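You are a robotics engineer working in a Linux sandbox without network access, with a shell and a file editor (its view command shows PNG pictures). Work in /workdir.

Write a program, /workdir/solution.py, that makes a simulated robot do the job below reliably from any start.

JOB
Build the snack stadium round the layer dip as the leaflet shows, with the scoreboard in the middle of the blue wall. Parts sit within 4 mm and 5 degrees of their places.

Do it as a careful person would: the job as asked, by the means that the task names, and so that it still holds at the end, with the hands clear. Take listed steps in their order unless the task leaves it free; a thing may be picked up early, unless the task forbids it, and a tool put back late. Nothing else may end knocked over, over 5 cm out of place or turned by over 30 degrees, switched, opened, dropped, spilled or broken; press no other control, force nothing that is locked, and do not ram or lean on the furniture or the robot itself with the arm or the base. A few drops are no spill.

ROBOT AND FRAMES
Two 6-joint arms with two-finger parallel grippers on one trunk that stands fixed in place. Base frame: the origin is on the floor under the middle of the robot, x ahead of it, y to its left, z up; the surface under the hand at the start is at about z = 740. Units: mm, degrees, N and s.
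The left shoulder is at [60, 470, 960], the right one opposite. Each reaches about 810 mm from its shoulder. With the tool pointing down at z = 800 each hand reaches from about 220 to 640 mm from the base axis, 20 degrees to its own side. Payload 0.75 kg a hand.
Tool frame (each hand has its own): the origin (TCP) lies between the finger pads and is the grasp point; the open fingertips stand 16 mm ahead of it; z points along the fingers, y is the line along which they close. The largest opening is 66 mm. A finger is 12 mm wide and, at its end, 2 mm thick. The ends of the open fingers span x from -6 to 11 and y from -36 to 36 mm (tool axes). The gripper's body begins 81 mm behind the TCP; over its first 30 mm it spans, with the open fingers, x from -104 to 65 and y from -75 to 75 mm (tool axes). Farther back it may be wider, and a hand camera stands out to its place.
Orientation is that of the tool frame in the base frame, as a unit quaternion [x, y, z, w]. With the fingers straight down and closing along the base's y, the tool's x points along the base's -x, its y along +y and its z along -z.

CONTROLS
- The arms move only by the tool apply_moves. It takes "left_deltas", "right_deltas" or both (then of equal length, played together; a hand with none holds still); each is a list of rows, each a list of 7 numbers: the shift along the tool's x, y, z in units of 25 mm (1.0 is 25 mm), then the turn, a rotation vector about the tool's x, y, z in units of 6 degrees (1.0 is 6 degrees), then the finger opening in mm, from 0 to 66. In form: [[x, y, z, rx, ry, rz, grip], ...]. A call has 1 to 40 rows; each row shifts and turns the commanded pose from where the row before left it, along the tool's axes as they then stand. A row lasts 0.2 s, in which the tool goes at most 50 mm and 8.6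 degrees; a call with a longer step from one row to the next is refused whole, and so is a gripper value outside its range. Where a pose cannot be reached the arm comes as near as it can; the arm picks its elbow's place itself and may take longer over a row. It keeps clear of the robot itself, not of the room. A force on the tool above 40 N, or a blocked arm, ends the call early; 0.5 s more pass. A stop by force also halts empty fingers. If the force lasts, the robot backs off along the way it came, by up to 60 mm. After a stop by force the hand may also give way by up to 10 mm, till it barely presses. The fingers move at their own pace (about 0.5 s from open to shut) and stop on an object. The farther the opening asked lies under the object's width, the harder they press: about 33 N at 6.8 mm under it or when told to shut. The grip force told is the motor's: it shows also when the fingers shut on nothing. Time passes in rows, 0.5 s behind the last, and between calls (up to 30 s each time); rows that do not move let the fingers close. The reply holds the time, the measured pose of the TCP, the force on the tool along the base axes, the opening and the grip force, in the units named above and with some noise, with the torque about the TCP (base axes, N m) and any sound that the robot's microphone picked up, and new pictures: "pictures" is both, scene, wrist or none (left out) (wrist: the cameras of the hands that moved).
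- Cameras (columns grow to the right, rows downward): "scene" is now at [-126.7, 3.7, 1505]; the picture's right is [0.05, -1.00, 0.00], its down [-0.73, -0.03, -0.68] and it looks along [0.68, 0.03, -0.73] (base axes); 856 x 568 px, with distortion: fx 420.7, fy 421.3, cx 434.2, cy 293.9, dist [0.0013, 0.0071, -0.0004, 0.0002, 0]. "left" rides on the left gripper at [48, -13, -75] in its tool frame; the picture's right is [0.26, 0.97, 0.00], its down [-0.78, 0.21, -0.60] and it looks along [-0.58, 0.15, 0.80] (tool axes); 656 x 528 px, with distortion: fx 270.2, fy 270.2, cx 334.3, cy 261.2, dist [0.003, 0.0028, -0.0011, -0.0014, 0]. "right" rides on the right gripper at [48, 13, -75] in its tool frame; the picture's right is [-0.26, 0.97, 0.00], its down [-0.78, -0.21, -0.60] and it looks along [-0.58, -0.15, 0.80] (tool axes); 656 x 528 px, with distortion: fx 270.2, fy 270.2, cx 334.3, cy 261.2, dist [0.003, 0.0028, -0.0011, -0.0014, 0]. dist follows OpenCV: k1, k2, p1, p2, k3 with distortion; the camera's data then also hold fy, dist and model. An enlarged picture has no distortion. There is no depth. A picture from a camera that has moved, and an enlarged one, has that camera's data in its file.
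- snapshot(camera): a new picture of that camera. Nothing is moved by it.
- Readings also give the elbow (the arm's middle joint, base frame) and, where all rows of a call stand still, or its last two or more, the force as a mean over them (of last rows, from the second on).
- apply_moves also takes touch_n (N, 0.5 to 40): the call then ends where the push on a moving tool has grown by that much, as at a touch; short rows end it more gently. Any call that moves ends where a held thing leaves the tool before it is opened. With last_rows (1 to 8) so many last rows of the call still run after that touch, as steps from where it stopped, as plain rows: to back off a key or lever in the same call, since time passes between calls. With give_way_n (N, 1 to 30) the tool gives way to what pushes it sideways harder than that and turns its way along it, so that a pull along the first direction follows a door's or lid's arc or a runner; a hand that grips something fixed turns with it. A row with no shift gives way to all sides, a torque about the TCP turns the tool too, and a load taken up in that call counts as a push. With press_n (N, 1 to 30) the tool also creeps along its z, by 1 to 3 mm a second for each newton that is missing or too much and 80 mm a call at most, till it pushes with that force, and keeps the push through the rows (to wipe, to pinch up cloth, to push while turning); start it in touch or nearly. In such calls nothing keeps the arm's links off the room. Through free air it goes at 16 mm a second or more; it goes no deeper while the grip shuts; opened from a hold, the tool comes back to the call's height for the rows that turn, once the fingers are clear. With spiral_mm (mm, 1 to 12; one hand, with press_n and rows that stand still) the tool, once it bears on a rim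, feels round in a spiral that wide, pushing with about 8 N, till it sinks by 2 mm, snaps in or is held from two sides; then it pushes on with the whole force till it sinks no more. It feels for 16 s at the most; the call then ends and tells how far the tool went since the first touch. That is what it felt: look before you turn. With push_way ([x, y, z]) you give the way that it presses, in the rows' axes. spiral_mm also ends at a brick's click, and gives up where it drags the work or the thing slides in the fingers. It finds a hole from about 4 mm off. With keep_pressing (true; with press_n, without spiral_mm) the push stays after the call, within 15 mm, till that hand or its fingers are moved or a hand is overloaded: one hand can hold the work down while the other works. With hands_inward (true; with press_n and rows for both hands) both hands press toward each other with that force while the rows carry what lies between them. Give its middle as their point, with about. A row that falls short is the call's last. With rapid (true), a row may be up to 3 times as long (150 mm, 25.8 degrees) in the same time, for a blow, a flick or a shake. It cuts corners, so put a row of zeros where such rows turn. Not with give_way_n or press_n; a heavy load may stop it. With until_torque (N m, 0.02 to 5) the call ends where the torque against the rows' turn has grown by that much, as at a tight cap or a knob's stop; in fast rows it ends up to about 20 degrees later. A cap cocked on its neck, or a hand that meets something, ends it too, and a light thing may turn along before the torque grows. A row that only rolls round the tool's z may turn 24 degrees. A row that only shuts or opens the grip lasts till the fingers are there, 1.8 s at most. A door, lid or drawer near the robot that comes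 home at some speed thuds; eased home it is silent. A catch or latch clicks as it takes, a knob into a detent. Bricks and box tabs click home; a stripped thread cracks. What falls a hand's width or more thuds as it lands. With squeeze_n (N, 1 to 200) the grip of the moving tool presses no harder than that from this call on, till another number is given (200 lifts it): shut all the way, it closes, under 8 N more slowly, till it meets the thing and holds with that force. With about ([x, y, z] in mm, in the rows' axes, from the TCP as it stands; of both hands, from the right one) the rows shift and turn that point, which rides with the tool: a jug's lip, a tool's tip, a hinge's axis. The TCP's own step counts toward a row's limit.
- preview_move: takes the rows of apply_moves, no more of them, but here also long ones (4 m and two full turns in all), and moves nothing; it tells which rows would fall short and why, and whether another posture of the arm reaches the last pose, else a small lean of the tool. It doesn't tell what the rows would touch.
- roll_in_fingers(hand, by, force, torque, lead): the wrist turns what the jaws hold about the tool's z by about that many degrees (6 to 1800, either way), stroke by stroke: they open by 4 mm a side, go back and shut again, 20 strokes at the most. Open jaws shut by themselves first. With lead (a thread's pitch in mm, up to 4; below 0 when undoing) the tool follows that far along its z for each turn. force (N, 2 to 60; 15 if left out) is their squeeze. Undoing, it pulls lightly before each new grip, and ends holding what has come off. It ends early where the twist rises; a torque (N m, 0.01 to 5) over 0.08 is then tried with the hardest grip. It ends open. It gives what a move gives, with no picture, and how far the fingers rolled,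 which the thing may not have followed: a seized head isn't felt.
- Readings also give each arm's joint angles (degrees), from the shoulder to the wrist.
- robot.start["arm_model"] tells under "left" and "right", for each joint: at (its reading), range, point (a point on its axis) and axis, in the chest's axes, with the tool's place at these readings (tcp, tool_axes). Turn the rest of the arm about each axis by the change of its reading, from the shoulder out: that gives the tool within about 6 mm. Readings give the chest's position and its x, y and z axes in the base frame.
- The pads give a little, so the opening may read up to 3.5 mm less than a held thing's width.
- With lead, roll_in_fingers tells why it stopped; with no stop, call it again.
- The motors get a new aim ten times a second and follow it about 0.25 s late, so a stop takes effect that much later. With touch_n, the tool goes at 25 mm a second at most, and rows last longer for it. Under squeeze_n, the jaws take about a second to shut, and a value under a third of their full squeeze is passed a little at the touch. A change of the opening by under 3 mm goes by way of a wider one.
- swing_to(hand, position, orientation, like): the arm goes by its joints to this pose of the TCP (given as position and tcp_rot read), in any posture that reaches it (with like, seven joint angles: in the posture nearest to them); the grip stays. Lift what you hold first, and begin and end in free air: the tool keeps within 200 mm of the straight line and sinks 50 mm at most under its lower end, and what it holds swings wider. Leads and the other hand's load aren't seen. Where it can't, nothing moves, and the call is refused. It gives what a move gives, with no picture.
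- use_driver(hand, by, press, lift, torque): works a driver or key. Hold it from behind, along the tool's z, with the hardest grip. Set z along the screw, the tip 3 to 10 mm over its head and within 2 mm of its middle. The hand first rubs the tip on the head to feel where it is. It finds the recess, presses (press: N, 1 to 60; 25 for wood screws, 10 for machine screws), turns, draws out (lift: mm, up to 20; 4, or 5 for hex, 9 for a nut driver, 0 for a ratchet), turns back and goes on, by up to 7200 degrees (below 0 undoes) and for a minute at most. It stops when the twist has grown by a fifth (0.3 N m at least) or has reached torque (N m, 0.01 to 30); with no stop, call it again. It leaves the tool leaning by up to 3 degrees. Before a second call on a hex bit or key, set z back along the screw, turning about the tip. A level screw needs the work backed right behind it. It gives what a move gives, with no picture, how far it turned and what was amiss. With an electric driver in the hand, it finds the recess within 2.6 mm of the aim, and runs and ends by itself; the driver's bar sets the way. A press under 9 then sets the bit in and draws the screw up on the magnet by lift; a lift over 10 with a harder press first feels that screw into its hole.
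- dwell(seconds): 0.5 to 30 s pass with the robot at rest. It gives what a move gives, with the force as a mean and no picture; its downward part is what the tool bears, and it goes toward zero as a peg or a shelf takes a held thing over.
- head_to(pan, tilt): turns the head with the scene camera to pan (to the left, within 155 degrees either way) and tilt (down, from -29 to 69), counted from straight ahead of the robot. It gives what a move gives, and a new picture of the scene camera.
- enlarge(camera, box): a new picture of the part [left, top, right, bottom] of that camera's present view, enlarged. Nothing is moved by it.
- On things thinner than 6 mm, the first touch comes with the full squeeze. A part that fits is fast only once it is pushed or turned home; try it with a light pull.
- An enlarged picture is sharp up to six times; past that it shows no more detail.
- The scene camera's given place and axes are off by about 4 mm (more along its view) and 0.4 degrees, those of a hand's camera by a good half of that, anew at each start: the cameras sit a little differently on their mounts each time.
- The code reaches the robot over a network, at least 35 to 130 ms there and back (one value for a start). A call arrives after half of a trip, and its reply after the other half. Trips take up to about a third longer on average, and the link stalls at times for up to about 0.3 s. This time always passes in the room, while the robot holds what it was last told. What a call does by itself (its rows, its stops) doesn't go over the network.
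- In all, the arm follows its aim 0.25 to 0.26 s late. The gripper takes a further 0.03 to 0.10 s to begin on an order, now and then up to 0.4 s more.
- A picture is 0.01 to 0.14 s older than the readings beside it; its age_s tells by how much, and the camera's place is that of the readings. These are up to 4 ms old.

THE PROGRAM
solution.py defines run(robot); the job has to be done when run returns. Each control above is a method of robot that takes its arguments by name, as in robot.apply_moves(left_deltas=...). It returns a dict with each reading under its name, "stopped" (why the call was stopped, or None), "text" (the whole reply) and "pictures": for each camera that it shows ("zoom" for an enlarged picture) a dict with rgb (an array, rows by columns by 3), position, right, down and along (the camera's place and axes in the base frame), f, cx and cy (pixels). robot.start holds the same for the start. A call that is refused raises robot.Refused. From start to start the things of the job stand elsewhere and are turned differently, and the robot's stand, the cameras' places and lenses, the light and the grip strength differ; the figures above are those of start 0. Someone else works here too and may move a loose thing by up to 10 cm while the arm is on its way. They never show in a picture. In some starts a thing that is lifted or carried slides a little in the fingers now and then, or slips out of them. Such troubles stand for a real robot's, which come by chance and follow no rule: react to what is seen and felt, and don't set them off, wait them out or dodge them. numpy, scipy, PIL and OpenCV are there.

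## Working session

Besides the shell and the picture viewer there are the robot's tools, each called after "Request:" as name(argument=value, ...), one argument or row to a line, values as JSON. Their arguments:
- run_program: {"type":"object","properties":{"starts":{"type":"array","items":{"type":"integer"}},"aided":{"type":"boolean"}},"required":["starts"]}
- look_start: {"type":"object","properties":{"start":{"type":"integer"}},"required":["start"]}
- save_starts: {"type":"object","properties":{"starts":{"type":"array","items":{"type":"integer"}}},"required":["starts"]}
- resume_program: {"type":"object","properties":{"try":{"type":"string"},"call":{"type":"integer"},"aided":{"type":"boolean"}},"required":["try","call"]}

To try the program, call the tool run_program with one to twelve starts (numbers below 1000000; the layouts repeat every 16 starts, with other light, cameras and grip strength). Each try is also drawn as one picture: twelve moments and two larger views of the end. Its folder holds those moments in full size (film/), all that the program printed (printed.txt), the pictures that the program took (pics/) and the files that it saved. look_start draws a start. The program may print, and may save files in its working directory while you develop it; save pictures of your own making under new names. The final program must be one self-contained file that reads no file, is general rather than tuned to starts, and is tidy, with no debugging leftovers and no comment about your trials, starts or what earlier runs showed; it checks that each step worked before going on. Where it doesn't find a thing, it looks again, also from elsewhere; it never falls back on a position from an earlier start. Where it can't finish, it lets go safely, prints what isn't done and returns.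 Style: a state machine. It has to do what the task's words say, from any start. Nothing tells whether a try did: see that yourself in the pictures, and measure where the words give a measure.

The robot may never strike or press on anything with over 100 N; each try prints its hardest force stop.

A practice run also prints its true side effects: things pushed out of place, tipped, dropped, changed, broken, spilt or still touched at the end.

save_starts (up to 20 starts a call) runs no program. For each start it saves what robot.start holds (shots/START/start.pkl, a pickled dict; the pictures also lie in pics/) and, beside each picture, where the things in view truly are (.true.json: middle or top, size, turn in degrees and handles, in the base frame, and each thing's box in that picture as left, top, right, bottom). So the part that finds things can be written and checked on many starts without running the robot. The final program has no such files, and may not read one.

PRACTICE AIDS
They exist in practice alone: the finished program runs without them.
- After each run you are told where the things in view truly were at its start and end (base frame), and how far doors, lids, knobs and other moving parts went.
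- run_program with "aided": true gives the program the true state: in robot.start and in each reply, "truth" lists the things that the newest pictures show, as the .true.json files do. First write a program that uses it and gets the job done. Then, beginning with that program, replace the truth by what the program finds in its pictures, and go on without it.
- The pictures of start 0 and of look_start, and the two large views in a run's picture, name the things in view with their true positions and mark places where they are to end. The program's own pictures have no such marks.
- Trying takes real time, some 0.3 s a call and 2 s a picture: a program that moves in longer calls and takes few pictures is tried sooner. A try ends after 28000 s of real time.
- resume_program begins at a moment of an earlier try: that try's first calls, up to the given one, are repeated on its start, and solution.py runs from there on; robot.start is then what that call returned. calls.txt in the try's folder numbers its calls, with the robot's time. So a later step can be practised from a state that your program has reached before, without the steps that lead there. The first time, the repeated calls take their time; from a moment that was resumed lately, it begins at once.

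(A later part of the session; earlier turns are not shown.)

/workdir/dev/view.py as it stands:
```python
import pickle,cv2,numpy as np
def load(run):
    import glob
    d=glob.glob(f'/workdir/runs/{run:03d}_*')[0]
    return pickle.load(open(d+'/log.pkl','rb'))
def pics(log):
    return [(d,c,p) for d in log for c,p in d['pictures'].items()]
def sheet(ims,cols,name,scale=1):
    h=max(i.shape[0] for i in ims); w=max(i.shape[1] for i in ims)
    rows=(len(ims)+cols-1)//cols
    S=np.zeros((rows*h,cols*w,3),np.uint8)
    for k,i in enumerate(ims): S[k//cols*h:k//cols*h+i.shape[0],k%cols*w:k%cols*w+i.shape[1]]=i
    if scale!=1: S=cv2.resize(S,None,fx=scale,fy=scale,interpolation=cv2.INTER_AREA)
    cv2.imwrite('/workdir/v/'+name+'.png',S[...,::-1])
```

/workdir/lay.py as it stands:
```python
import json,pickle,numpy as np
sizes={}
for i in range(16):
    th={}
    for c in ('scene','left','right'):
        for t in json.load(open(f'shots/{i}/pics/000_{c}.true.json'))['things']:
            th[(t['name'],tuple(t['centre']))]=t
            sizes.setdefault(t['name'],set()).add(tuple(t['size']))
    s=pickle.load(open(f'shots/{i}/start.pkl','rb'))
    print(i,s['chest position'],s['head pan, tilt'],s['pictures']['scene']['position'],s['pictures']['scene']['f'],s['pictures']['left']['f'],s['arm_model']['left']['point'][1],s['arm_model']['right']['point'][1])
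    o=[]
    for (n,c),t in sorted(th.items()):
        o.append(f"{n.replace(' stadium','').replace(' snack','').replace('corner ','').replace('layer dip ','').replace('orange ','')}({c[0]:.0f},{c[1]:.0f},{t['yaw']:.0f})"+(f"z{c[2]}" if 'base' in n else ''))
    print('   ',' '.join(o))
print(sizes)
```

```bash
cd /workdir; cat src/p5_* src/p5b*
```

```text
# ---------------------------------------------------------------------------
# An arm: its calibration, its friction and its moves
# ---------------------------------------------------------------------------

# Expected sizes of the joints' offsets, their sag for each N m, the camera's slip on its mount,
# the shift and tilt of the arm's stand, and the errors in the two long links.
ERROR_SIZES = np.r_[np.array([1, 1, 1.5, 2, 2, 3]) * DEG, np.array([0, 0.1, 0.2, 0.4, 0.4, 0]) * DEG,
                    np.full(3, 1.5), np.full(3, 0.25 * DEG), (7.0, 7.0, 4.0), np.array([0.6, 0.6, 0]) * DEG,
                    np.full(2, 1.5)]
ROW_LIMIT = (49.0, 8.4)
FINEST_STEP = np.array([0.015, 0.015, 0.02, 0.04, 0.04, 0.08]) * DEG


class Arm:
    def __init__(self, robot, hand):
        self.robot, self.hand = robot, hand
        self.side = 1 if hand == "left" else -1
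        self.linkage = Linkage(robot.start, hand)
        first = Picture(robot.start["pictures"][hand])
        self.white = first.white
        self.mount = inverse(self.linkage.home) @ first.told
        self.assume(np.zeros(len(ERROR_SIZES)))
        self.grip = 66.0
        self.load = 0.0
        self.note(robot.start)
        self.aim = self.q.copy()
        self.parked = self.linkage.solve(pose((330, 640 * self.side, 1100), tool_turn(0)))
        self.learned = np.zeros((2, 6))

    def note(self, reply):
        self.reply = reply
        self.q = self.linkage.read(reply, self.hand)
        self.width = reply[self.hand + "_gripper_width"]

    def torques(self, q):
        """The pull of gravity on each joint, in N m."""
        tool, points, axes = self.linkage.links(q)
        masses = ((0.4 * points[1] + 0.6 * points[2], 0.8, 2), (0.5 * (points[2] + points[3]), 0.85, 3),
                  (points[3] + 80 * tool[:3, 2], 0.85, 6), (tool[:3, 3], self.load, 6))
        result = np.zeros(6)
        for place, mass, count in masses:
            lever = place - points[:count]
            result[:count] += (lever[:, 0] * axes[:count, 1] - lever[:, 1] * axes[:count, 0]) * mass * 9.81e-3
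        return result

    def assume(self, errors):
        self.errors = errors
        self.eye = nudged(self.mount, errors[12:18])
        shoulder = pose(self.linkage.shoulder)
        self.stand = nudged(shoulder, errors[18:24]) @ inverse(shoulder)
        self.model = copy.copy(self.linkage)
        self.model.upper += errors[24]
        self.model.fore += errors[25]

    def bend(self, q):
        return self.errors[:6] + self.errors[6:12] * self.torques(q)

    def pose_at(self, q):
        """Where the tool truly is when the motors read q."""
        return self.stand @ self.model.forward(q + self.bend(q))

    def angles_for(self, tool):
        q = self.model.solve(inverse(self.stand) @ tool)
        return q - self.bend(q - self.errors[:6])

    @property
    def world(self):
        return self.pose_at(self.q)

    def link_solids(self, q):
        """The forearm and the upper arm, each as a box and its pose."""
        _, joints, axes = self.model.links(q + self.errors[:6])
        solids = []
        for a, b, half in ((joints[3], joints[2], 34), (joints[2], joints[1], 70)):
            along = unit(b - a)
            frame = pose(a, np.column_stack([np.cross(axes[1], along), axes[1], along]))
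            solids.append((box(half, 45, (-25, np.linalg.norm(b - a) + 30))[None], self.stand @ frame))
        return solids

    def solids(self):
        return [(hand_boxes(self.width, self.side), self.world), *self.link_solids(self.q)]

    def finger_pieces(self):
        return [carry(self.world, piece) for piece in finger_pieces(self.width)]

    def pieces(self):
        """Convex pieces of the fingers, the hand and the two long links, in the world."""
        solids = [(body_boxes(self.side), self.world), *self.link_solids(self.q)]
        return self.finger_pieces() + [carry(place, corners_of(block)) for boxes, place in solids for block in boxes]

    def strain(self, tools):
        """How awkward poses are for the arm: 0 for easy ones, infinite for those it cannot take."""
        q = (self.model.solve(inverse(self.stand) @ tools) - self.errors[:6]) / DEG
        wrist = tools[..., :2, 3] - self.linkage.hand * tools[..., :2, 2] - self.linkage.shoulder[:2]
        bend = q[..., 2] - 90 + self.linkage.kink / DEG
        needs = np.array([(42 - bend) / 27, (35 - q[..., 4]) / 23, (q[..., 4] - 108) / 14, (np.abs(q[..., 3]) - 80) / 55,
                          (np.abs(q[..., 5]) - 145) / 24, (230 - np.linalg.norm(wrist, axis=-1)) / 70,
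                          (np.abs(q[..., 1] + 17) - 75) / 8])
        return np.where((needs < 1).all(0), 4 * (np.maximum(needs, 0) ** 3).sum(0), np.inf)

    def calibrate(self, views):
        """Fit the arm's errors to views: (angles, the camera's pose as seen, its covariance)."""
        slack = np.diag(np.r_[np.full(3, 0.15), np.full(3, 0.04 * DEG)] ** 2)
        weights = [np.linalg.inv(np.linalg.cholesky(0.1 * covariance + slack)) for _, _, covariance in views]

        def misses(values):
            self.assume(values * ERROR_SIZES)
            return np.concatenate([weight @ twist_between(self.pose_at(q) @ self.eye, camera)
                                   for (q, camera, _), weight in zip(views, weights)] + [values])

        values = least_squares(misses, np.zeros(len(ERROR_SIZES)), max_nfev=8).x
        return np.linalg.norm(misses(values)[:6 * len(views)].reshape(-1, 6), axis=1)

    def band(self, q):
        """How far the aim must lie below and above each joint for it to move."""
        pull = self.torques(q)
        half = np.array([0.14, 0.12 + 0.10 * abs(pull[1]), 0.40, 0.2, 0.2, 0.16])
        middle = -pull * np.array([0, 0.04, 0.04, 0.1, 0.1, 0])
        return np.array([middle - half, middle + half]) * DEG + self.learned

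    def sync(self, q):
        """Swing to these angles, which also makes the robot's aim known."""
        tool = self.linkage.forward(q)
        like = np.insert(q * self.linkage.sign / DEG, 2, 0.0)
        self.note(self.robot.swing_to(hand=self.hand, position=tool[:3, 3].tolist(), like=like.tolist(),
                                      orientation=Rotation.from_matrix(tool[:3, :3]).as_quat().tolist()))
        self.aim = q.copy()

    def rows(self, aims):
        rows, last = [], self.aim
        for aim in aims:
            count = 1
            while True:
                tools = [self.linkage.forward(q) for q in np.linspace(last, aim, count + 1)]
                if all((np.array(gap_between(a, b)) < ROW_LIMIT).all() for a, b in zip(tools, tools[1:])):
                    break
                count += 1
            rows += [row_between(a, b, self.grip) for a, b in zip(tools, tools[1:])]
            last = aim
        return rows

    def send(self, aims, pictures=None, **options):
        """Play aims for the joints; returns why the robot stopped early, if it did."""
        rows = self.rows(aims)
        while rows:
            part, rows = rows[:40], rows[40:]
            self.note(self.robot.apply_moves(**{self.hand + "_deltas": part}, **options,
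                                             pictures=pictures if pictures and not rows else "none"))
            stopped = self.reply["stopped"]
            if stopped:
                print(f"{self.hand} arm stopped: {stopped}")
                self.sync(self.q + self.band(self.q).mean(0))
                return stopped
        self.aim = aims[-1].copy()
        return None

    def follow(self, path, learn=True, **options):
        """Go through joint angles, with the aim leading each joint by its friction."""
        start, aims = self.q, []
        last, lead, way = self.q, self.aim - self.q, np.zeros(6)
        for q in path:
            low, high = self.band(q)
            moving = np.abs(q - last) > FINEST_STEP
            way, last = np.where(moving, np.sign(q - last), way), np.where(moving, q, last)
            lead = np.where(way > 0, high, np.where(way < 0, low, lead))
            aims.append(last + lead)
        stopped = self.send(aims, **options)
        if learn and not stopped:
            stuck = (self.q - start) * way < FINEST_STEP / 2
            short = np.clip(last - self.q + stuck * way * FINEST_STEP, -0.5 * DEG, 0.5 * DEG)
            self.learned += np.array([way < 0, way > 0]) * short
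        return stopped

    def paced(self, corners, speed=1.0):
        """Rows along a line through joint angles that start and end gently."""
        corners = np.array([self.q, *corners])
        fine = np.concatenate([np.linspace(a, b, 8, endpoint=False) for a, b in zip(corners, corners[1:])]
                              + [corners[-1:]])
        tools = [self.linkage.forward(q) for q in fine]
        steps = [(np.array(gap_between(a, b)) / ROW_LIMIT).max() / 0.85 for a, b in zip(tools, tools[1:])]
        run = np.r_[0, np.cumsum(steps)] + 1e-9 * np.arange(len(fine))
        marks = [run[-1]]
        while marks[-1] > 0:
            marks.append(marks[-1] - min(speed, 0.03 + 1.2 * (run[-1] - marks[-1]), 0.25 + 0.5 * marks[-1]))
        return np.column_stack([np.interp(marks[-2::-1] + marks[:1], run, joint) for joint in fine.T])

    def swing(self, corners, speed=1.0, **options):
        return self.follow(self.paced(corners, speed), **options)

    def line(self, tool, speed=0.3, **options):
        """Go straight to a pose."""
        start = self.world
        twist = twist_between(start, tool)
        count = int(np.linalg.norm(twist[:3]) / 15) + 1
        return self.swing([self.angles_for(nudged(start, twist * k / count)) for k in range(1, count + 1)],
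                          speed, **options)

    def settle(self, tool, tip=(0, 0, 0), tolerance=0.4, tries=5):
        """Correct in free air till a point of the tool is in its place."""
        goal = self.angles_for(tool)
        for _ in range(tries):
            miss = np.linalg.norm(carry(self.world, tip) - carry(tool, tip))
            if miss < tolerance and gap_between(self.world, tool)[1] < tolerance:
                return True
            self.swing([goal], 0.2)
        return False


# ---------------------------------------------------------------------------
# The kit: kinds of parts, how to hold them, and the seats that the leaflet shows
# ---------------------------------------------------------------------------

@dataclass(eq=False)
class Grasp:
    """The tool's pose on a part, and how poorly it holds the part and guides it into a seat."""
    tool: np.ndarray
    width: float
    holding: float
    guiding: float


@dataclass(eq=False)
class Kind:
    name: str
    shape: Shape
    period: float
    count: int = 1
    grasps: list = field(default_factory=list)
    foot: float = 0.0
    mass: float = 0.03
    level: bool = False
    round: bool = False
    lying: list = field(default_factory=list)

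    def add_grasps(self, spots, headings, tilts, width, best_tilt=25.0):
        """Spots are a point, its cost for holding and its cost for guiding."""
        own = Solids([(self.shape.solid, np.eye(4))])
        for (point, holding, guiding), heading, tilt in itertools.product(spots, headings, tilts):
            tool = pose(point, tool_turn(heading, tilt))
            if own.gap(finger_boxes(width + 3), tool)[0] > 1 and own.gap(body_boxes(), tool)[0] > 5:
                blind = max(0.0, best_tilt - 10 - tilt) / 10
                self.grasps.append(Grasp(tool, width, holding + (tilt / 70) ** 2,
                                         guiding + blind + ((tilt - best_tilt) / 35) ** 2))
        return self


@dataclass(eq=False)
class Seat:
    """A place on the base or on other seats' parts, with the depth and the play of its socket."""
    name: str
    kind: Kind
    place: np.ndarray
    depth: float
    play: float
    hosts: tuple = ()
    part: object = None
    tries: int = 0

    def goal(self, base):
        """Where the part belongs, given how the base and the hosts stand."""
        goal = base.world @ self.place
        if not self.hosts or any(host.part is None for host in self.hosts):
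            return goal
        level = self.place[2, 3] + self.depth
        tops = [carry(inverse(goal) @ host.part.world, Z * (level - host.place[2, 3])) for host in self.hosts]
        x, y, _ = np.mean(tops, 0)
        if len(tops) == 2:
            dx, dy, _ = tops[1] - tops[0]
            return goal @ upright(x, y, 0, np.arctan(dy / dx) / DEG)
        if self.kind.round:
            return goal @ upright(x, y)
        return goal @ upright(0, y, 0, wrapped(yaw_of(inverse(goal) @ self.hosts[0].part.world), 180))


def make_kinds():
    flat, tilts, steep = (0, 180), range(-40, 61, 10), range(-60, 81, 10)
    kinds = [Kind("base", base_shape(), 180), Kind("leaflet", leaflet_shape(), 360), Kind("holder", holder_shape(), 180)]
    kinds.append(Kind("dip dish", dish_shape(), 180, mass=0.3, level=True).add_grasps(
        [((s * 72.5, 0, z), cost, 0) for s in (-1, 1) for z, cost in ((54, 0), (60, 1.5))], (90, 270), tilts, 5, 10))
    for colour, half, filling in (("red", 95, None), ("blue", 95, None), ("black", 50, "green"), ("white", 50, "orange")):
        spots = [((x, 0, z), (x / 35) ** 2 + cost, 0) for x in np.arange(-60, 61, 15) if abs(x) < half - 18
                 for z, cost in ((33, 0), (39, 0.7))]
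        kinds.append(Kind(colour + " tray", tray_shape(colour, half, filling), 180, mass=half / 800, level=True)
                     .add_grasps(spots, flat, tilts, 46, 10))
    kinds.append(Kind("corner post", post_shape(), 90, 4).add_grasps(
        [((0, 0, 36), 0, 0.3), ((0, 0, 46), 0, 0), ((0, 0, 60), 0.2, 0.8), ((0, 0, 74), 0.4, 2)], range(0, 360, 90), steep, 26))
    spots = [((0, 0, 70), 0, 0), ((0, 0, 48), 0.8, 0.3)]
    spots += [((0, s * 27, z), cost, 4) for s in (-1, 1) for z, cost in ((79, 0.8), (106, 2))]
    kinds.append(Kind("goal post", goal_shape(), 180, 2, foot=5).add_grasps(spots, (90, 270), steep, 8))
    kinds.append(Kind("pennant", pennant_shape(), 360, 2, foot=4, round=True)
                 .add_grasps([((0, 0, 38), 0.3, 5), ((0, 0, 52), 0, 0)], range(0, 360, 30), range(-40, 81, 10), 5)
                 .add_grasps([((2, 0, 82), 0, 2)], flat, steep, 5))
    for colour, half, count in (("white", 112, 2), ("blue", 155, 1), ("red", 155, 1)):
        spots = [((x, 0, 50), (x / 75) ** 2, (x / 45) ** 2) for x in np.arange(-120, 121, 20) if abs(x) < half - 20]
        kinds.append(Kind(colour + " wall", wall_shape(colour, half), 180, count, foot=6, mass=half / 2000)
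                     .add_grasps(spots, flat, tilts, 6, 10))
    kinds.append(Kind("scoreboard", board_shape(), 360).add_grasps(
        [((x, 0, z), (x / 35) ** 2 + cost, (x / 25) ** 2) for x in (-30, -15, 0, 15, 30) for z, cost in ((34, 0), (44, 0.5))],
        flat, steep, 18))
    return {kind.name: kind for kind in kinds}


def make_seats(kinds):
    """The seats in the leaflet's order; the base's x points to the right and its y away."""
    def seat(name, kind, x, y, z=FLOOR, yaw=0.0, depth=BASE_TOP - FLOOR, play=1.0, hosts=()):
        return Seat(name, kinds[kind], upright(x, y, z, yaw), depth, play, hosts)

    sides, ends = {-1: "left", 1: "right"}, {1: "far", -1: "near"}
    seats = [seat("dip dish", "dip dish", 0, 0),
             seat("blue tray", "blue tray", 0, SIDE_TRAY_AT), seat("red tray", "red tray", 0, -SIDE_TRAY_AT),
             seat("white tray", "white tray", -END_TRAY_AT, 0, yaw=90),
             seat("black tray", "black tray", END_TRAY_AT, 0, yaw=90)]
    seats += [seat(f"{side} goal post", "goal post", s * GOAL_AT, 0, play=0.6) for s, side in sides.items()]
    posts = {(s, t): seat(f"{end} {side} corner post", "corner post", s * POST_AT[0], t * POST_AT[1], play=0.6)
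             for t, end in ends.items() for s, side in sides.items()}
    slot = dict(z=BASE_TOP, depth=FLOOR + 84 - BASE_TOP)
    walls = [seat(f"{colour} wall", f"{colour} wall", 0, t * POST_AT[1], hosts=(posts[-1, t], posts[1, t]), **slot)
             for t, colour in ((1, "blue"), (-1, "red"))]
    walls += [seat(f"{side} white wall", "white wall", s * POST_AT[0], 0, yaw=90, hosts=(posts[s, -1], posts[s, 1]), **slot)
              for s, side in sides.items()]
    board = seat("scoreboard", "scoreboard", 0, POST_AT[1], BASE_TOP + 64.5 - 14, depth=14, hosts=(walls[0],))
    pennants = [seat(f"{side} pennant", "pennant", s * POST_AT[0], POST_AT[1], FLOOR + 79 - 20, 90 + 90 * s, 20, 0.4,
                     (posts[s, 1],)) for s, side in sides.items()]
    return [*seats, *posts.values(), *walls, board, *pennants]
```

```bash
cd /workdir; cat src/p6* dev/c2.py dev/lib.py dev/pano.py dev/mk.sh
```

```text
# ---------------------------------------------------------------------------
# What is believed about the things on the table, and how looks correct it
# ---------------------------------------------------------------------------

HAND_DOUBT = spread(1.0, 0.2)
STANDING_DOUBT = spread((3, 3, 0.4), (0.3, 0.3, 3))
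PANORAMA_FOCAL = 1150.0
FOUND = 0.58


class Part:
    """A thing with its pose on the table, on another part or in a hand; no pose while it is lost."""

    def __init__(self, kind):
        self.kind, self.shape, self.name = kind, kind.shape, kind.name
        self.place = self.on = None

    @property
    def world(self):
        return self.place if self.on is None else self.on.world @ self.place

    def move_to(self, on):
        world, self.on = self.world, on
        self.place = world if on is None else inverse(on.world) @ world

    @property
    def corners(self):
        return carry(self.world, self.shape.corners)

    @property
    def middle(self):
        return carry(self.world, self.shape.bounds.mean(0))


@dataclass
class Seen:
    """The share of a part's edges in view that the pictures bear out, and their number."""
    share: float
    count: int


def stitched(tiles):
    """One picture from enlarged tiles of the same view."""
    spans = np.array([[(np.array(corner) - (tile["cx"], tile["cy"])) * PANORAMA_FOCAL / tile["f"]
                       for corner in ((0, 0), np.shape(tile["rgb"])[1::-1])] for tile in tiles])
    low = spans[:, 0].min(0)
    size = tuple(int(v) for v in spans[:, 1].max(0) - low)
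    rgb = np.zeros((size[1], size[0], 3), np.uint8)
    for tile, (corner, _) in zip(tiles, spans):
        scale = PANORAMA_FOCAL / tile["f"]
        warp = np.column_stack([np.eye(2) * scale, corner - low + (scale - 1) / 2])
        cv2.warpAffine(np.asarray(tile["rgb"]), warp, size, rgb, cv2.INTER_CUBIC, cv2.BORDER_TRANSPARENT)
    return dict(tiles[0], rgb=rgb, f=PANORAMA_FOCAL, fy=PANORAMA_FOCAL, cx=-low[0], cy=-low[1])


class World:
    def __init__(self, robot):
        self.robot = robot
        self.arms = [Arm(robot, "left"), Arm(robot, "right")]
        self.kinds = make_kinds()
        self.seats = make_seats(self.kinds)
        self.parts = [Part(kind) for kind in self.kinds.values() for _ in range(kind.count)]
        self.base = self.parts[0]
        self.overview = None
        self.sights = []

    @property
    def known(self):
        return [part for part in self.parts if part.place is not None]

    @property
    def lost(self):
        return [part for part in self.parts if part.place is None]

    def other(self, arm):
        return self.arms[arm is self.arms[0]]

    def note(self, reply):
        for arm in self.arms:
            arm.note(reply)
        return reply["pictures"]

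    # Pictures

    def aim_head(self):
        self.overview = Picture(self.note(self.robot.head_to(pan=0, tilt=50))["scene"])

    def enlarged(self, low, high):
        return self.note(self.robot.enlarge(camera="scene", box=np.rint([*low, *high]).astype(int).tolist()))["zoom"]

    def from_head(self, data):
        picture = Picture(data, self.overview.white)
        picture.camera = Frame(self.overview.camera.world)
        picture.hide([piece for arm in self.arms for piece in arm.pieces()], picture.focal[0] / 500)
        return picture

    def scene_picture(self, points, margin=14):
        """The head camera's picture, enlarged round some points."""
        size, pixels = self.overview.size, self.overview.pixels(points)
        half = size * np.clip((np.ptp(pixels, axis=0) / 2 + margin) / size, 1 / 12, 0.5).max()
        middle = np.clip((pixels.min(0) + pixels.max(0)) / 2, half, size - half)
        return self.from_head(self.enlarged(middle - half, middle + half))

    def panorama(self):
        """The whole table, sharply, from the head camera."""
        room = np.column_stack([TABLE_AREA, (TABLE, TABLE)])
        pixels = self.overview.pixels(np.vstack([corners_of(room), (room[1, 0], 0, TABLE + 280)]))
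        low, high = np.maximum(pixels.min(0), 0), np.minimum(pixels.max(0), self.overview.size)
        size = np.ceil(self.overview.size * self.overview.focal[0] / PANORAMA_FOCAL)
        counts = np.ceil((high - low) / (size - 6)).astype(int)
        corners = itertools.product(*(np.linspace(a, b, n) for a, b, n in zip(low, high - size, counts)))
        return self.from_head(stitched([self.enlarged(corner, corner + size) for corner in corners]))

    def hand_picture(self, arm):
        picture = Picture(self.note(self.robot.snapshot(camera=arm.hand))[arm.hand], arm.white)
        picture.camera, picture.arm = Frame(arm.world @ arm.eye), arm
        picture.hide(arm.finger_pieces(), 3)
        picture.hide(self.other(arm).pieces(), 5)
        return picture

    # Correcting and finding

    def look(self, pictures, doubts, anchors=(), rounds=3):
        """Correct the parts and hands that are in doubt; the anchors are trusted."""
        frames = {None: None}

        def frame_of(thing):
            if thing not in frames:
                place, on = (thing.world, None) if thing in self.arms else (thing.place, thing.on)
                frames[thing] = Frame(place, doubts.get(thing), frame_of(on))
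            return frames[thing]

        for picture in pictures:
            if picture.arm is not None:
                picture.camera = Frame(picture.arm.eye, None, frame_of(picture.arm))
        shown = [part for part in dict.fromkeys([*doubts, *anchors]) if part not in self.arms]
        self.sights = [Sight(picture, part.shape, frame_of(part)) for part in shown for picture in pictures]
        fit(self.sights, [(part.shape, frame_of(part)) for part in self.known], rounds=rounds)
        for thing in doubts:
            if thing in self.arms:
                thing.stand = frame_of(thing).world @ inverse(thing.world) @ thing.stand
            else:
                thing.place = frame_of(thing).local
        result = {}
        for part in shown:
            own = [sight for sight in self.sights if sight.frame is frames[part]]
            count = sum(sight.count for sight in own)
            result[part] = Seen(sum(sight.agreement * sight.count for sight in own) / max(count, 1), count)
        return result

    def merit(self, picture, part, doubt):
        """Fit a part from where it is supposed to be, and rate the outcome."""
        seen = self.look([picture], {part: doubt})[part]
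        whole = Sight(picture, part.shape, Frame(part.world))
        whole.lay_out([])
        merit = seen.share * min(1.0, (2 * seen.count / max(whole.count, 40)) ** 0.5)
        if part.shape.badge:
            point, colour = part.shape.badge
            patch = picture.pixels(carry(part.world, point)) + np.mgrid[-4:5, -4:5].T
            merit *= 0.6 + 0.4 * min(1.0, 4 * likeness(picture.sample(patch), np.array(COLOURS[colour])).mean())
        return merit

    def overlaps(self, part):
        others = [(other.shape.solid, other.world) for other in self.known if other is not part and other.on is not part]
        return bool(others) and Solids(others).gap(part.shape.solid, part.world)[0] < -3

    def search(self, finder, kind, rests, doubt):
        """Give the lost parts of a kind the best poses that a picture offers."""
        guesses = [place for rest, period in rests
                   for _, place in finder.guesses(kind.shape, rest, min(period, 360), 4 + 2 * kind.count)]
        for part in [part for part in self.lost if part.kind is kind]:
            rated = [(FOUND, None)]
            for part.place in guesses:
                if not self.overlaps(part) or kind.lying:
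                    merit = self.merit(finder.picture, part, doubt)
                    rated += [] if self.overlaps(part) else [(merit, part.place)]
            part.merit, part.place = max(rated, key=lambda entry: entry[0])

    def find_base(self, finder):
        self.search(finder, self.base.kind, [(np.eye(4), 180)], spread((4, 4, 0), (0, 0, 2)))
        if self.base.place is not None and abs(wrapped(yaw_of(self.base.place) + 90)) > 90:
            self.base.place = self.base.place @ upright(yaw=180)

    def level_head(self, picture):
        """Correct the head camera's pose so that the base lies flat on the table."""
        picture.camera = Frame(picture.told, spread(4, 0.4))
        self.look([picture], {self.base: spread((10, 10, 0), (0, 0, 1))}, rounds=4)
        picture.camera = self.overview.camera = Frame(picture.camera.world)

    def find_lost(self, finder):
        for kind in dict.fromkeys(part.kind for part in self.lost):
            period = 180 if kind.name == "scoreboard" else kind.period
            self.search(finder, kind, [(upright(z=kind.foot), period)], STANDING_DOUBT)


from lib import *
exec(open('pano.py').read().split('def stitched')[0])
class Still:
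    def __init__(s,d): s.d=d;s.start=d['start'];s.i=0
    def head_to(s,**k): return s.d['head']
    def enlarge(s,**k): s.i+=1;return dict(s.d['head'],pictures={'zoom':s.d['tiles'][(s.i-1)%6]})
def surveyed(k):
    d=tiles_of(k);W=World(Still(d));W.aim_head();p=W.from_head(stitched(d['tiles']));F=Finder(p)
    W.find_base(F);W.level_head(p);W.find_lost(F);return W,p
if __name__=='__main__':
  for k in map(int,sys.argv[1:]):
    t=time.time();W,p=surveyed(k)
    T=json.load(open(glob.glob(f'/workdir/shots/{k}/pics/*scene*.true.json')[0]));T=T['things'] if isinstance(T,dict) else T
    b=[t for t in T if t['name']=='stadium base'][0];fix=upright(*b['centre'][:2],740,b['yaw'])@inverse(W.base.world);out=[]
    for q in W.parts:
        if q.place is None: out.append(q.name+':LOST');continue
        c=carry(fix,q.middle);m=[np.linalg.norm(c[:2]-t['centre'][:2]) for t in T if set(q.name.split())<=set(t['name'].split())]
        out.append(f"{q.name.replace(' ','')[:7]}:{q.merit:.2f}"+(f'/{min(m):.0f}' if m else ''))
    print(k,round(time.time()-t),*out)
    pickle.dump([q.place for q in W.parts],open(f'/workdir/dev/places{k}.pkl','wb'))
    S=[Sight(p,q.shape,Frame(q.world)) for q in W.known]
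    fit(S,[(s.shape,s.frame) for s in S]);cv2.imwrite(f'/workdir/v/pano{k}.jpg',draw(p,S)[...,::-1])
import glob,pickle,sys,time,json
for _f in sorted(glob.glob('/workdir/src/p*.py')):
    exec(compile(open(_f).read(),_f,'exec'))
from view import load,pics,sheet
np.set_printoptions(precision=2,suppress=True,linewidth=200)
def draw(pic,sights,scale=1,crop=None):
    im=cv2.resize(pic.rgb,None,fx=scale,fy=scale,interpolation=cv2.INTER_CUBIC)
    hid=cv2.resize((pic.clear_to<1e4).astype(np.uint8),None,fx=scale,fy=scale,interpolation=cv2.INTER_NEAREST)
    cs,_=cv2.findContours((hid>0).astype(np.uint8),cv2.RETR_LIST,cv2.CHAIN_APPROX_SIMPLE); cv2.drawContours(im,cs,-1,(0,120,255),1)
    for s in sights:
        if s.picture is not pic or not s.count: continue
        sup=getattr(s,'support',np.zeros(s.count))
        if len(sup)!=s.count: sup=np.zeros(s.count)
        for p,w in zip(s.pixels,sup):
            q=((p+0.5)*scale-0.5)*16
            cv2.circle(im,(int(q[0]),int(q[1])),18,(0,255,0) if w>0.5 else (255,0,255),-1,cv2.LINE_AA,4)
    if crop is not None: im=im[int(crop[1]*scale):int(crop[3]*scale),int(crop[0]*scale):int(crop[2]*scale)]
    return im
def faces(sights,solids=(),fixed=(),sig=1.0,verbose=True):
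    """joint LSQ of face offsets and frames"""
    frames=list(dict.fromkeys(f for s in sights for f in s.frame.chain+s.picture.camera.chain if len(f.value)))
    keys={};rows=[];O=[];M=[];Js=[]
    for s in sights:
        s.lay_out([(a.boxes,f.world) for a,f in solids if f is not s.frame])
        if not s.count: continue
        o,m=s.find_edges(5,3);O.append(o);M.append(m);Js.append(s.jacobian(frames))
        sh=s.shape;R=s.frame.world[:3,:3]
        for i,g in zip(s.index,s.gradient):
            r={}
            g=g@R
            if sh.kind[i]==ROD:
                r[(sh.colour,'rod',float(sh.radius[i]))]=np.linalg.norm(g)
                for ax in range(3):
                    if abs(sh.along[i][ax])<0.5 and abs(sh.point[i][ax])>0.1:
                        r[(sh.colour,'rodpos'+'xyz'[ax],round(abs(float(sh.point[i][ax])),2))]=g[ax]*np.sign(sh.point[i][ax])
            else:
                for N in (sh.first[i],sh.second[i]):
                    ax=int(np.argmax(abs(N)));d=round(float(sh.point[i]@N+sh.radius[i]),2)
                    k=(sh.colour,'xyz'[ax] if abs(N[ax])>0.999 else 'o',d)
                    r[k]=r.get(k,0)+g@N
            for k in r:
                if k[1:] not in fixed: keys.setdefault(k,len(keys))
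            rows.append(r)
    F=np.zeros((len(rows),len(keys)))
    for i,r in enumerate(rows):
        for k,v in r.items():
            if k in keys: F[i,keys[k]]=v*sig
    J=np.vstack(Js);v0=np.concatenate([f.value for f in frames])
    O=np.vstack(O)+(J@v0)[:,None]
    v,C,sup=polish(np.hstack([J,F]),O,np.vstack(M),np.ones(len(J)),np.r_[v0,np.zeros(len(keys))])
    n=len(v0)
    if verbose:
        print('support',sup.mean())
        for k in sorted(keys): 
            i=keys[k]; print('  ',k,'->',round(k[2]+v[n+i]*sig,2),'+-',round(np.sqrt(C[n+i,n+i])*sig,2),'n',int((F[:,i]!=0).sum()))
    return v
def loadrun(n,s):
    d=f'/workdir/runs/{n:03d}_start{s}'
    return (*pickle.load(open(d+'/log.pkl','rb')),pickle.load(open(d+'/extra.pkl','rb')))
def arms_of(st,err=None):
    rb=type('R',(),{'start':st});A={h:Arm(rb,h) for h in('left','right')}
    if err is not None:
        for h in A: A[h].assume(err[h])
    return A
class Run:
    def __init__(s,n,k,err=None):
        s.st,s.log,s.ex=loadrun(n,k)
        s.A=arms_of(s.st,pickle.load(open('/workdir/dev/err7.pkl','rb'))[k] if n==7 else s.ex['errors'])
        p=Picture(s.log[0]['pictures']['scene']);s.white=p.white;s.fix=s.ex['scene']@inverse(p.told)
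    def pic(s,i,free=True):
        e=s.log[i];(c,d),=e['pictures'].items()
        if np.linalg.norm(np.array(d['position'])-s.ex['scene'][:3,3])<30:
            p=Picture(d,s.white);p.camera=Frame(s.ex['scene']@pose(turn=(inverse(s.ex['scene'])@s.fix@p.told)[:3,:3]),spread(0,.03) if free else None)
            for h,a in s.A.items(): p.hide([carry(a.pose_at(e['q'][h]),x) for x in finger_pieces(e['width'][h])+body_pieces(a.side)],3)
        else:
            a=s.A[e['hand']];p=Picture(d,a.white);t=a.pose_at(e['q'][a.hand])
            p.hand=Frame(t,spread(.7,.15) if free else None)
            told=a.linkage.forward(e['q'][a.hand])@a.mount
            p.camera=Frame(a.eye@pose(turn=(inverse(told)@p.told)[:3,:3] if c=='zoom' else None),None,p.hand)
            p.hide([carry(t,x) for x in finger_pieces(e['width'][a.hand])],3)
        return p
    def truth(s,i,name,near=None):
        T=[t for t in (s.log[i]['truth'] if i is not None else s.st['truth']) or [] if t['name']==name]
        if near is not None: T.sort(key=lambda t:np.linalg.norm(np.array(t['centre'][:2])-near[:2]))
        t=T[0];return upright(*t['centre'][:2],t['centre'][2]-t['size'][2]/2,t['yaw'])
def around(pic,c,r,scale=3,sights=()):
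    u,v=pic.pixels(c);return draw(pic,sights,scale,(max(u-r,0),max(v-r,0),u+r,v+r))
def run4(i,free=True):
    global _r4
    if '_r4' not in globals():
        st,log=load(4);_r4=(pics(log),arms_of(st,pickle.load(open('/workdir/dev/err7.pkl','rb'))[0]))
    P,A=_r4;d,c,p=P[i];e=d if c!='zoom' else P[i-1][0];a=A['left'];q=a.linkage.read(e,'left')
    pic=Picture(p,a.white);told=a.linkage.forward(q)@a.mount;t=a.pose_at(q)
    pic.hand=Frame(t,spread(.7,.15) if free else None)
    pic.camera=Frame(a.eye@pose(turn=(inverse(told)@pic.told)[:3,:3] if c=='zoom' else None),None,pic.hand)
    pic.hide([carry(t,x) for x in finger_pieces(66)],3);return pic
def hues(sights):
    out={}
    for s in sights:
        if not s.count: continue
        c=s.picture.sample((s.pixels-2.5*s.normal)[None])[0];l=np.log(c+8)
        for k,v in zip(s.shape.paint[s.index],np.c_[l[:,0]-l[:,1],l[:,2]-l[:,1],c.max(1)/170]): out.setdefault(list(COLOURS)[k],[]).append(v)
    for k,v in out.items(): print('  hue',k,len(v),*np.percentile(v,(10,50,90),axis=0).T)
def tiles_of(k):
    return pickle.load(open(f'/workdir/runs/{10 if k<8 else 11:03d}_start{k}/log.pkl','rb'))
def stitched(tiles):
    f=1150.0
    spans=np.array([[(np.array(c)-(t['cx'],t['cy']))*f/t['f'] for c in ((0,0),t['rgb'].shape[1::-1])] for t in tiles])
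    low,high=spans[:,0].min(0),spans[:,1].max(0)
    size=tuple(int(v) for v in high-low)
    rgb=np.zeros((size[1],size[0],3),np.uint8)
    for t,(c,_) in zip(tiles,spans):
        k=f/t['f'];s=c-low+(k-1)/2
        cv2.warpAffine(t['rgb'],np.array([[k,0,s[0]],[0,k,s[1]]]),size,rgb,cv2.INTER_CUBIC,cv2.BORDER_TRANSPARENT)
    return dict(tiles[0],rgb=rgb,f=f,fy=f,cx=-low[0],cy=-low[1])
#!/bin/bash
cd /workdir; cat src/p*.py "$@" > solution.py
```

```bash
cd /workdir; cat dev/xlib.py; python3 lay.py | head -60
```

```text
import pickle,traceback
np.set_printoptions(precision=2,suppress=True,linewidth=200)
D6=np.array([1,1,1,57.3,57.3,57.3])
def drawn(pic,sights):
    im=pic.rgb.copy()
    for s in sights:
        if s.picture is pic and s.count:
            sup=getattr(s,'support',np.zeros(s.count))
            for p,w in zip(s.pixels,sup): cv2.circle(im,(int(p[0]*16),int(p[1]*16)),14,(0,255,0) if w>0.5 else (255,0,255),-1,cv2.LINE_AA,4)
    return im
class X_:
    def __init__(s,robot):
        s.robot=robot;s.W=W=World(robot);s.L,s.R=W.arms;s.n=0;s.lag=[];s.looks=[]
        for a in W.arms:
            def wrap(a=a,old=a.send):
                def send(aims,**o):
                    q0=a.q.copy();r=old(aims,**o);s.lag.append((a.hand,np.array(aims),q0,a.q.copy(),a.load,a.reply['time'],a.reply[a.hand+'_wrist_force'],r));return r
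                a.send=send
            wrap()
    def park(s,a): return a.linkage.solve(pose((330,640*a.side,1100),tool_turn(0)))
    def ang(s,a,t):
        q=a.angles_for(t);assert np.isfinite(q).all(),('unreachable',t[:3,3]);return q
    def high(s,a,t):
        t=t.copy();t[2,3]=max(t[2,3],990)
        for i in range(60):
            q=a.angles_for(t)
            if np.isfinite(q).all() and q[2]>35*DEG: return q
            t[:2,3]+=unit(a.linkage.shoulder[:2]-t[:2,3])*8
    def go(s,a,t): a.swing([s.high(a,a.world),s.high(a,t),s.ang(a,t)])
    def home(s,a): a.swing([s.high(a,a.world),s.park(a)])
    def grip(s,a,w): a.grip=w;a.send([a.aim]*3)
    def setup(s,hands):
        W=s.W
        for a in W.arms: a.sync(s.park(a))
        r=s.robot.snapshot(camera='scene');s.P=P={};W.overview=Picture(r['pictures']['scene'])
        for t in r['truth']:
            n=t['name'];c=n.split()[0];T=upright(*t['centre'][:2],t['centre'][2]-t['size'][2]/2,t['yaw'])
            if 'base' in n: sh=base_shape();T[2,3]=740
            elif 'dish' in n: sh=dish_shape()
            elif 'tray' in n: sh=tray_shape(c,t['size'][0]/2);T[2,3]=740
            elif 'wall' in n: sh=wall_shape(c,t['size'][0]/2);T[2,3]=746
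            elif 'corner' in n: sh=post_shape()
            elif 'goal' in n: sh=goal_shape();T[2,3]=745
            else: sh=pennant_shape();T=T@pose((-21.5,0,0));T[2,3]=744
            if ('dish' in n or 'tray' in n or 'goal' in n) and abs(wrapped(yaw_of(T)+90))>90: T=T@upright(yaw=180)
            if 'corner' in n: T=T@upright(yaw=-90*round(yaw_of(T)/90))
            p=Part(n,sh,T);W.parts.append(p);P.setdefault(n,[]).append(p)
        s.base=B=P['stadium base'][0]
        sp=W.scene_picture(B.corners);sp.camera=Frame(sp.told,spread(5,.5));fit([Sight(sp,B.shape,Frame(B.world),most=900)],[(p.shape,Frame(p.world)) for p in W.parts[1:] if p is not B],rounds=4)
        W.overview.camera=Frame(sp.camera.local);base=B.world
        for a in hands:
            views=[];aim=carry(base,(-a.side*60,0,21));az=np.degrees(np.arctan2(*(aim-a.linkage.shoulder)[1::-1]))
            for hd,tilt,dist,u in ((0,0,200,120),(60,15,190,90),(-60,20,190,90),(0,35,220,0),(-115*a.side,-10,170,120),(90*a.side,0,170,140)):
                Rm=tool_turn(az+hd,tilt);lk=Rm@unit(np.array([-.2,0,1]));p=carry(base,(-a.side*u,-20,21))-lk*dist
                for i in range(40):
                    q=a.linkage.solve(pose(p,Rm))
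                    if np.isfinite(q).all() and q[2]>35*DEG: break
                    p[:2]+=unit(a.linkage.shoulder[:2]-p[:2])*8
                a.swing([q]);pic=W.hand_picture(a);pic.camera=Frame(a.world@a.eye,spread(7,2.5))
                sg=Sight(pic,B.shape,Frame(base),most=400);fit([sg],rounds=4)
                if sg.agreement>.75: views.append((a.q.copy(),pic.camera.local,pic.camera.covariance))
            print('cal',a.hand,a.calibrate(views));a.swing([s.park(a)])
    def look(s,tag,a,part,doubt,extra={},scene=True,anchors=None,focus=None):
        W=s.W;ps=[W.hand_picture(a)];truth=a.reply.get('truth')
        if scene: ps.append(W.scene_picture(part.corners if focus is None else focus))
        p0=part.place;h0=a.world
        r=W.look(ps,{a:HAND_DOUBT,part:doubt,**extra},[s.base] if anchors is None else anchors)
        ims=[drawn(p,W.sights) for p in ps];im=np.hstack([i[:528] for i in ims]);s.n+=1
        cv2.imwrite(f'L{s.n:03d}_{tag.replace(" ","_")}.jpg',im[...,::-1],[1,92])
        s.looks.append(dict(tag=tag,q={b.hand:b.q for b in W.arms},stand={b.hand:b.stand for b in W.arms},width={b.hand:b.width for b in W.arms},parts=[(p.name,p.world) for p in W.parts],truth=truth,pics=[(p.rgb,p.focal,p.centre,p.lens,p.camera.world,p.white) for p in ps]))
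        print(f' L{s.n} {tag} t{a.reply["time"]:.0f} w{a.width}',[(round(v,2),n) for v,n in r.values()],'dpart',twist_between(p0,part.place)*D6,'dhand',twist_between(h0,a.world)[:3])
    def pick(s,a,p,G,opening,lift=60,doubt=spread((3,3,.3),(.3,.3,3))):
        a.assume(a.errors);a.grip=opening;s.go(a,shifted(p.world@G,Z*55));s.look('hover',a,p,doubt)
        g=p.world@G;a.line(shifted(g,Z*25));a.settle(shifted(g,Z*25),tolerance=.8,tries=2);a.line(g,.15)
        s.grip(a,0);p.move_to(a);p.place=pose((p.place[0,3],inverse(G)[1,3],p.place[2,3]),p.place[:3,:3])
        a.line(shifted(a.world,Z*lift),.2);s.look('lifted',a,p,spread(2,2))
    def err(s,p,goal): return twist_between(np.eye(4),inverse(goal)@p.world)*D6
    def spiral(s,a,press,width):
        way=(a.world[:3,:3].T@-Z).tolist();q0=a.q.copy();t0=a.reply['time']
        a.note(s.robot.apply_moves(**{a.hand+'_deltas':[[0,0,0,0,0,0,a.grip]]*3},press_n=press,spiral_mm=width,push_way=way,pictures='none'))
        txt=a.reply['text'];print('   spiral',round(a.reply['time']-t0,1),'s',a.reply['stopped'],[l for l in txt.split('\n') if not l.startswith(('left_','right_','time','chest','head','truth'))][:4] if 1 else '','F',a.reply[a.hand+'_wrist_force'],'moved',twist_between(a.pose_at(q0),a.world)*D6)
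        h=a.world;a.sync(a.q+a.band(a.q).mean(0));print('   sync moved',twist_between(h,a.world)*D6)
    def trials(s,a,p,goal,depth,offs,press=10,width=4,anchors=None,extra={},up=50,focus=None):
        a.assume(a.errors)
        for k,off in enumerate(offs):
            tgt=lambda h:goal()@upright(*off[:2],depth+h,*off[2:])@inverse(p.place)
            if k==0: s.go(a,tgt(up))
            a.line(tgt(12));s.look('high',a,p,spread(1.5,1.5),extra,anchors=anchors,focus=focus)
            a.line(tgt(3),.1);print('  trial',off,'err',s.err(p,goal()))
            s.spiral(a,press,width);print('   kin err',s.err(p,goal()));s.look('after',a,p,spread(2,3),extra,anchors=anchors,focus=focus);e=s.err(p,goal());print('   RESULT',e)
            if k==len(offs)-1 and e[2]<depth/2: return True
            a.line(shifted(a.world,Z*(depth-e[2]+12)),.15)
        return False
    def leave(s,a,p,opening,on,up=60):
        p.move_to(on);s.grip(a,opening);a.line(shifted(a.world,Z*up));s.look('left',a,p,spread(1.5,1.5))
    def save(s): pickle.dump(dict(lag=s.lag,looks=s.looks,errors={a.hand:a.errors for a in s.W.arms},start=s.robot.start,extra=getattr(s,'extra',None)),open('log.pkl','wb'))
0 [-0.1, -0.1, 960.0] [2.7, 47.2] [-126.7    3.7 1505. ] 420.7 270.2 [60.0, 470.0, 0.0] [60.0, -470.0, 0.0]
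    black tray(613,-458,-72) blue tray(537,-375,-90) blue wall(443,373,10) post(298,-31,171) post(316,243,163) post(697,204,99) post(767,245,46) goal post(320,177,-88) dish(341,-340,-92) pennant(487,162,-87) red tray(465,-425,-87) red wall(437,408,10) stadium base(480,-55,-90)z750.0 white tray(621,-324,-99) white wall(449,337,10) white wall(455,302,10)
1 [0.1, 0.0, 960.0] [14.3, 47.4] [-129.4   19.8 1504.7] 428.5 270.2 [60.0, 470.0, 0.0] [60.0, -470.0, 0.0]
    black tray(610,-356,-95) blue tray(530,-279,-88) blue wall(452,500,-10) post(444,347,-82) post(640,429,-179) post(661,142,45) post(733,180,33) goal post(378,279,-90) dish(337,-281,-84) pennant(544,257,-90) red tray(446,-263,-89) red wall(458,535,-10) stadium base(480,45,-90)z750.0 white tray(613,-233,-93) white wall(439,429,-10) white wall(445,464,-10)
2 [0.0, 0.0, 960.0] [-7.3, 42.4] [-123.5  -10.8 1511.9] 366.1 270.2 [60.0, 470.0, 0.0] [60.0, -470.0, 0.0]
    black tray(628,-453,-87) blue tray(552,-374,-92) blue wall(488,408,-12) post(297,171,-7) post(325,284,52) post(609,262,-139) post(658,158,89) goal post(365,198,-91) dish(344,-410,90) pennant(530,172,-91) red tray(463,-395,-95) red wall(495,443,-12) stadium base(484,-67,-88)z750.0 white tray(619,-333,-92) white wall(473,338,-12) white wall(481,373,-12)
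3 [-0.1, -0.0, 960.0] [-0.7, 44.7] [-1.2450e+02 -1.0000e+00  1.5087e+03] 442.0 270.2 [60.0, 470.0, 0.0] [60.0, -470.0, 0.0]
    black tray(603,-406,-91) blue tray(535,-371,-89) blue wall(497,432,-3) post(292,87,-38) post(315,246,-7) post(341,517,139) post(695,210,-41) goal post(396,226,-88) dish(341,-371,-82) pennant(563,210,-88) red tray(458,-330,-97) red wall(499,468,-3) stadium base(480,-22,-91)z750.0 white tray(616,-275,-90) white wall(493,360,-3) white wall(495,396,-3)
4 [0.1, 0.1, 960.0] [-6.8, 53.0] [-132.6   -8.8 1497.2] 428.0 270.2 [60.0, 470.0, 0.0] [60.0, -470.0, 0.0]
    black tray(617,-574,-89) blue tray(531,-540,99) blue wall(479,273,5) post(289,11,-33) post(336,180,-64) post(540,428,122) post(715,139,-52) goal post(320,88,-91) dish(352,-537,-104) pennant(485,63,-91) red tray(458,-475,-90) red wall(475,309,5) stadium base(480,-160,-89)z750.0 white tray(611,-417,-92) white wall(482,237,5) white wall(485,201,5)
5 [0.0, 0.1, 960.0] [3.5, 54.4] [-133.6    4.5 1495.4] 420.9 270.2 [60.0, 470.0, 0.0] [60.0, -470.0, 0.0]
    black tray(616,-455,-100) blue tray(525,-398,-89) blue wall(438,356,-8) post(301,36,-65) post(397,460,-115) post(561,503,-91) post(622,190,39) goal post(320,177,-86) dish(357,-399,-75) pennant(487,165,-86) red tray(458,-375,-90) red wall(443,391,-8) stadium base(480,-55,-90)z750.0 white tray(604,-325,-87) white wall(428,284,-8) white wall(433,320,-8)
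6 [0.0, -0.1, 959.9] [1.7, 41.8] [-122.4    2.5 1512.8] 353.6 270.2 [60.0, 470.0, 0.0] [60.0, -470.0, 0.0]
    black tray(612,-374,-87) blue tray(532,-323,-91) blue wall(515,472,-10) post(310,347,79) post(352,408,27) post(384,599,-148) post(674,131,6) goal post(386,291,-92) dish(348,-341,84) pennant(551,262,-92) red tray(464,-325,-91) red wall(522,508,-10) stadium base(445,32,-88)z750.0 white tray(616,-225,-90) white wall(502,402,-10) white wall(509,437,-10)
7 [0.0, -0.1, 960.0] [5.0, 59.4] [-139.3    5.9 1489.2] 391.1 270.2 [60.0, 470.0, 0.0] [60.0, -470.0, 0.0]
    black tray(570,-415,-90) blue tray(495,-314,-88) blue wall(436,410,1) post(286,269,-94) post(415,535,174) post(563,291,-97) post(728,247,-171) goal post(386,210,-82) dish(320,-306,-89) pennant(554,211,-82) red tray(423,-359,-90) red wall(436,446,1) stadium base(430,-5,-90)z750.0 white tray(569,-284,-96) white wall(437,374,1) white wall(438,338,1)
8 [-0.0, -0.0, 960.0] [-3.7, 43.4] [-123.7   -5.3 1510.5] 418.7 270.2 [60.0, 470.0, 0.0] [60.0, -470.0, 0.0]
    black tray(615,-475,-83) blue tray(539,-386,-88) blue wall(464,360,4) post(290,2,7) post(466,496,-132) post(528,491,-1) post(657,138,-16) goal post(357,227,-98) dish(346,-386,-84) pennant(519,182,-98) red tray(460,-367,-98) red wall(461,396,4) stadium base(480,-55,-90)z750.0 white tray(616,-328,-91) white wall(466,324,4) white wall(468,288,4)
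9 [0.1, -0.0, 959.9] [7.6, 56.7] [-136.6    9.3 1492.5] 377.6 270.2 [60.0, 470.0, 0.0] [60.0, -470.0, 0.0]
    black tray(618,-451,-88) blue tray(532,-390,-88) blue wall(499,366,-3) post(296,-32,88) post(310,58,99) post(327,270,-80) post(527,498,-15) goal post(324,188,-91) dish(357,-345,-89) pennant(490,161,-91) red tray(461,-431,-91) red wall(501,402,-3) stadium base(499,-63,-92)z750.0 white tray(603,-333,-90) white wall(496,294,-3) white wall(497,330,-3)
10 [0.0, -0.1, 960.0] [1.9, 56.4] [-135.8    2.3 1492.8] 416.7 270.2 [60.0, 470.0, 0.0] [60.0, -470.0, 0.0]
    black tray(620,-454,-92) blue tray(517,-410,-88) blue wall(559,361,-10) post(310,80,-157) post(319,254,128) post(375,243,62) post(681,-41,59) goal post(375,186,-92) dish(342,-410,87) pennant(540,159,-92) red tray(443,-398,-87) red wall(566,397,-10) stadium base(490,-69,-90)z750.0 white tray(603,-324,-94) white wall(546,291,-10) white wall(553,326,-10)
11 [0.0, 0.0, 960.2] [6.1, 58.1] [-138.     7.4 1490.8] 387.2 270.2 [60.0, 470.0, 0.0] [60.0, -470.0, 0.0]
    black tray(624,-463,-90) blue tray(537,-375,-90) blue wall(499,376,-8) post(340,289,102) post(419,478,137) post(620,250,-3) post(683,58,-76) goal post(370,179,-90) dish(326,-375,-90) pennant(536,157,-90) red tray(446,-355,-109) red wall(505,412,-8) stadium base(480,-55,-90)z750.0 white tray(620,-330,-87) white wall(489,305,-8) white wall(494,341,-8)
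12 [0.0, -0.1, 959.9] [1.2, 49.9] [-129.1    1.6 1501.3] 424.3 270.2 [60.0, 470.0, 0.0] [60.0, -470.0, 0.0]
    black tray(627,-473,-85) blue tray(537,-375,-90) blue wall(450,387,0) post(288,145,155) post(411,254,-127) post(416,530,99) post(627,234,9) goal post(391,181,-90) dish(350,-372,-95) pennant(557,158,-90) red tray(466,-395,-85) red wall(450,423,0) stadium base(493,-59,-89)z750.0 white tray(614,-331,-103) white wall(450,315,0) white wall(450,351,0)
13 [0.1, -0.1, 960.0] [-3.4, 55.6] [-134.9   -4.3 1493.9] 361.6 270.2 [60.0, 470.0, 0.0] [60.0, -470.0, 0.0]
    black tray(613,-457,-89) blue tray(539,-390,-88) blue wall(485,328,-17) post(313,121,-32) post(314,-74,-159) post(598,500,55) post(702,243,90) goal post(370,179,-90) dish(365,-345,-92) pennant(536,156,-90) red tray(390,-499,3) red wall(495,362,-17) stadium base(503,-67,-90)z750.0 white tray(605,-329,-89) white wall(464,259,-17) white wall(474,293,-17)
14 [0.1, -0.1, 960.0] [6.6, 46.4] [-126.5    9.2 1506.2] 401.5 270.2 [60.0, 470.0, 0.0] [60.0, -470.0, 0.0]
    black tray(567,-422,-91) blue tray(487,-325,-90) blue wall(488,401,-13) post(299,305,80) post(302,450,-61) post(337,543,57) post(607,98,131) goal post(293,237,-87) dish(312,-339,-83) pennant(460,222,-87) red tray(422,-344,-89) red wall(496,436,-13) stadium base(426,-12,-91)z750.0 white tray(556,-282,-96) white wall(471,331,-13) white wall(480,366,-13)
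15 [0.0, 0.0, 960.0] [0.0, 48.0] [-127.4    0.  1503.9] 425.7 270.2 [60.0, 470.0, 0.0] [60.0, -470.0, 0.0]
    black tray(668,-385,-104) blue tray(587,-325,-90) blue wall(556,436,-4) post(351,164,100) post(358,272,61) post(441,536,-134) post(717,132,84) goal post(437,240,-92) dish(408,-326,81) pennant(602,211,-92) red tray(521,-333,-91) red wall(558,472,-4) stadium base(530,-5,-90)z750.0 white tray(669,-258,-78) white wall(551,365,-4) white wall(554,400,-4)
{'stadium base': {(370.0, 284.0, 21.0)}, 'layer dip dish': {(150.0, 90.0, 60.0)}, 'red snack tray': {(190.0, 46.0, 42.0)}, 'blue snack tray': {(190.0, 46.0, 42.0)}, 'white snack tray': {(100.0, 46.0, 42.0)}, 'black snack tray': {(100.0, 46.0, 42.0)}, 'red stadium wall': {(310.0, 6.0, 65.0)}, 'blue stadium wall': {(310.0, 6.0, 65.0)}, 'white stadium wall': {(224.0, 6.0, 65.0)}, 'corner post': {(26.0, 26.0, 84.0)}, 'goal post': {(12.0, 62.0, 125.0)}, 'orange pennant': {(48.0, 5.0, 95.0)}}
```

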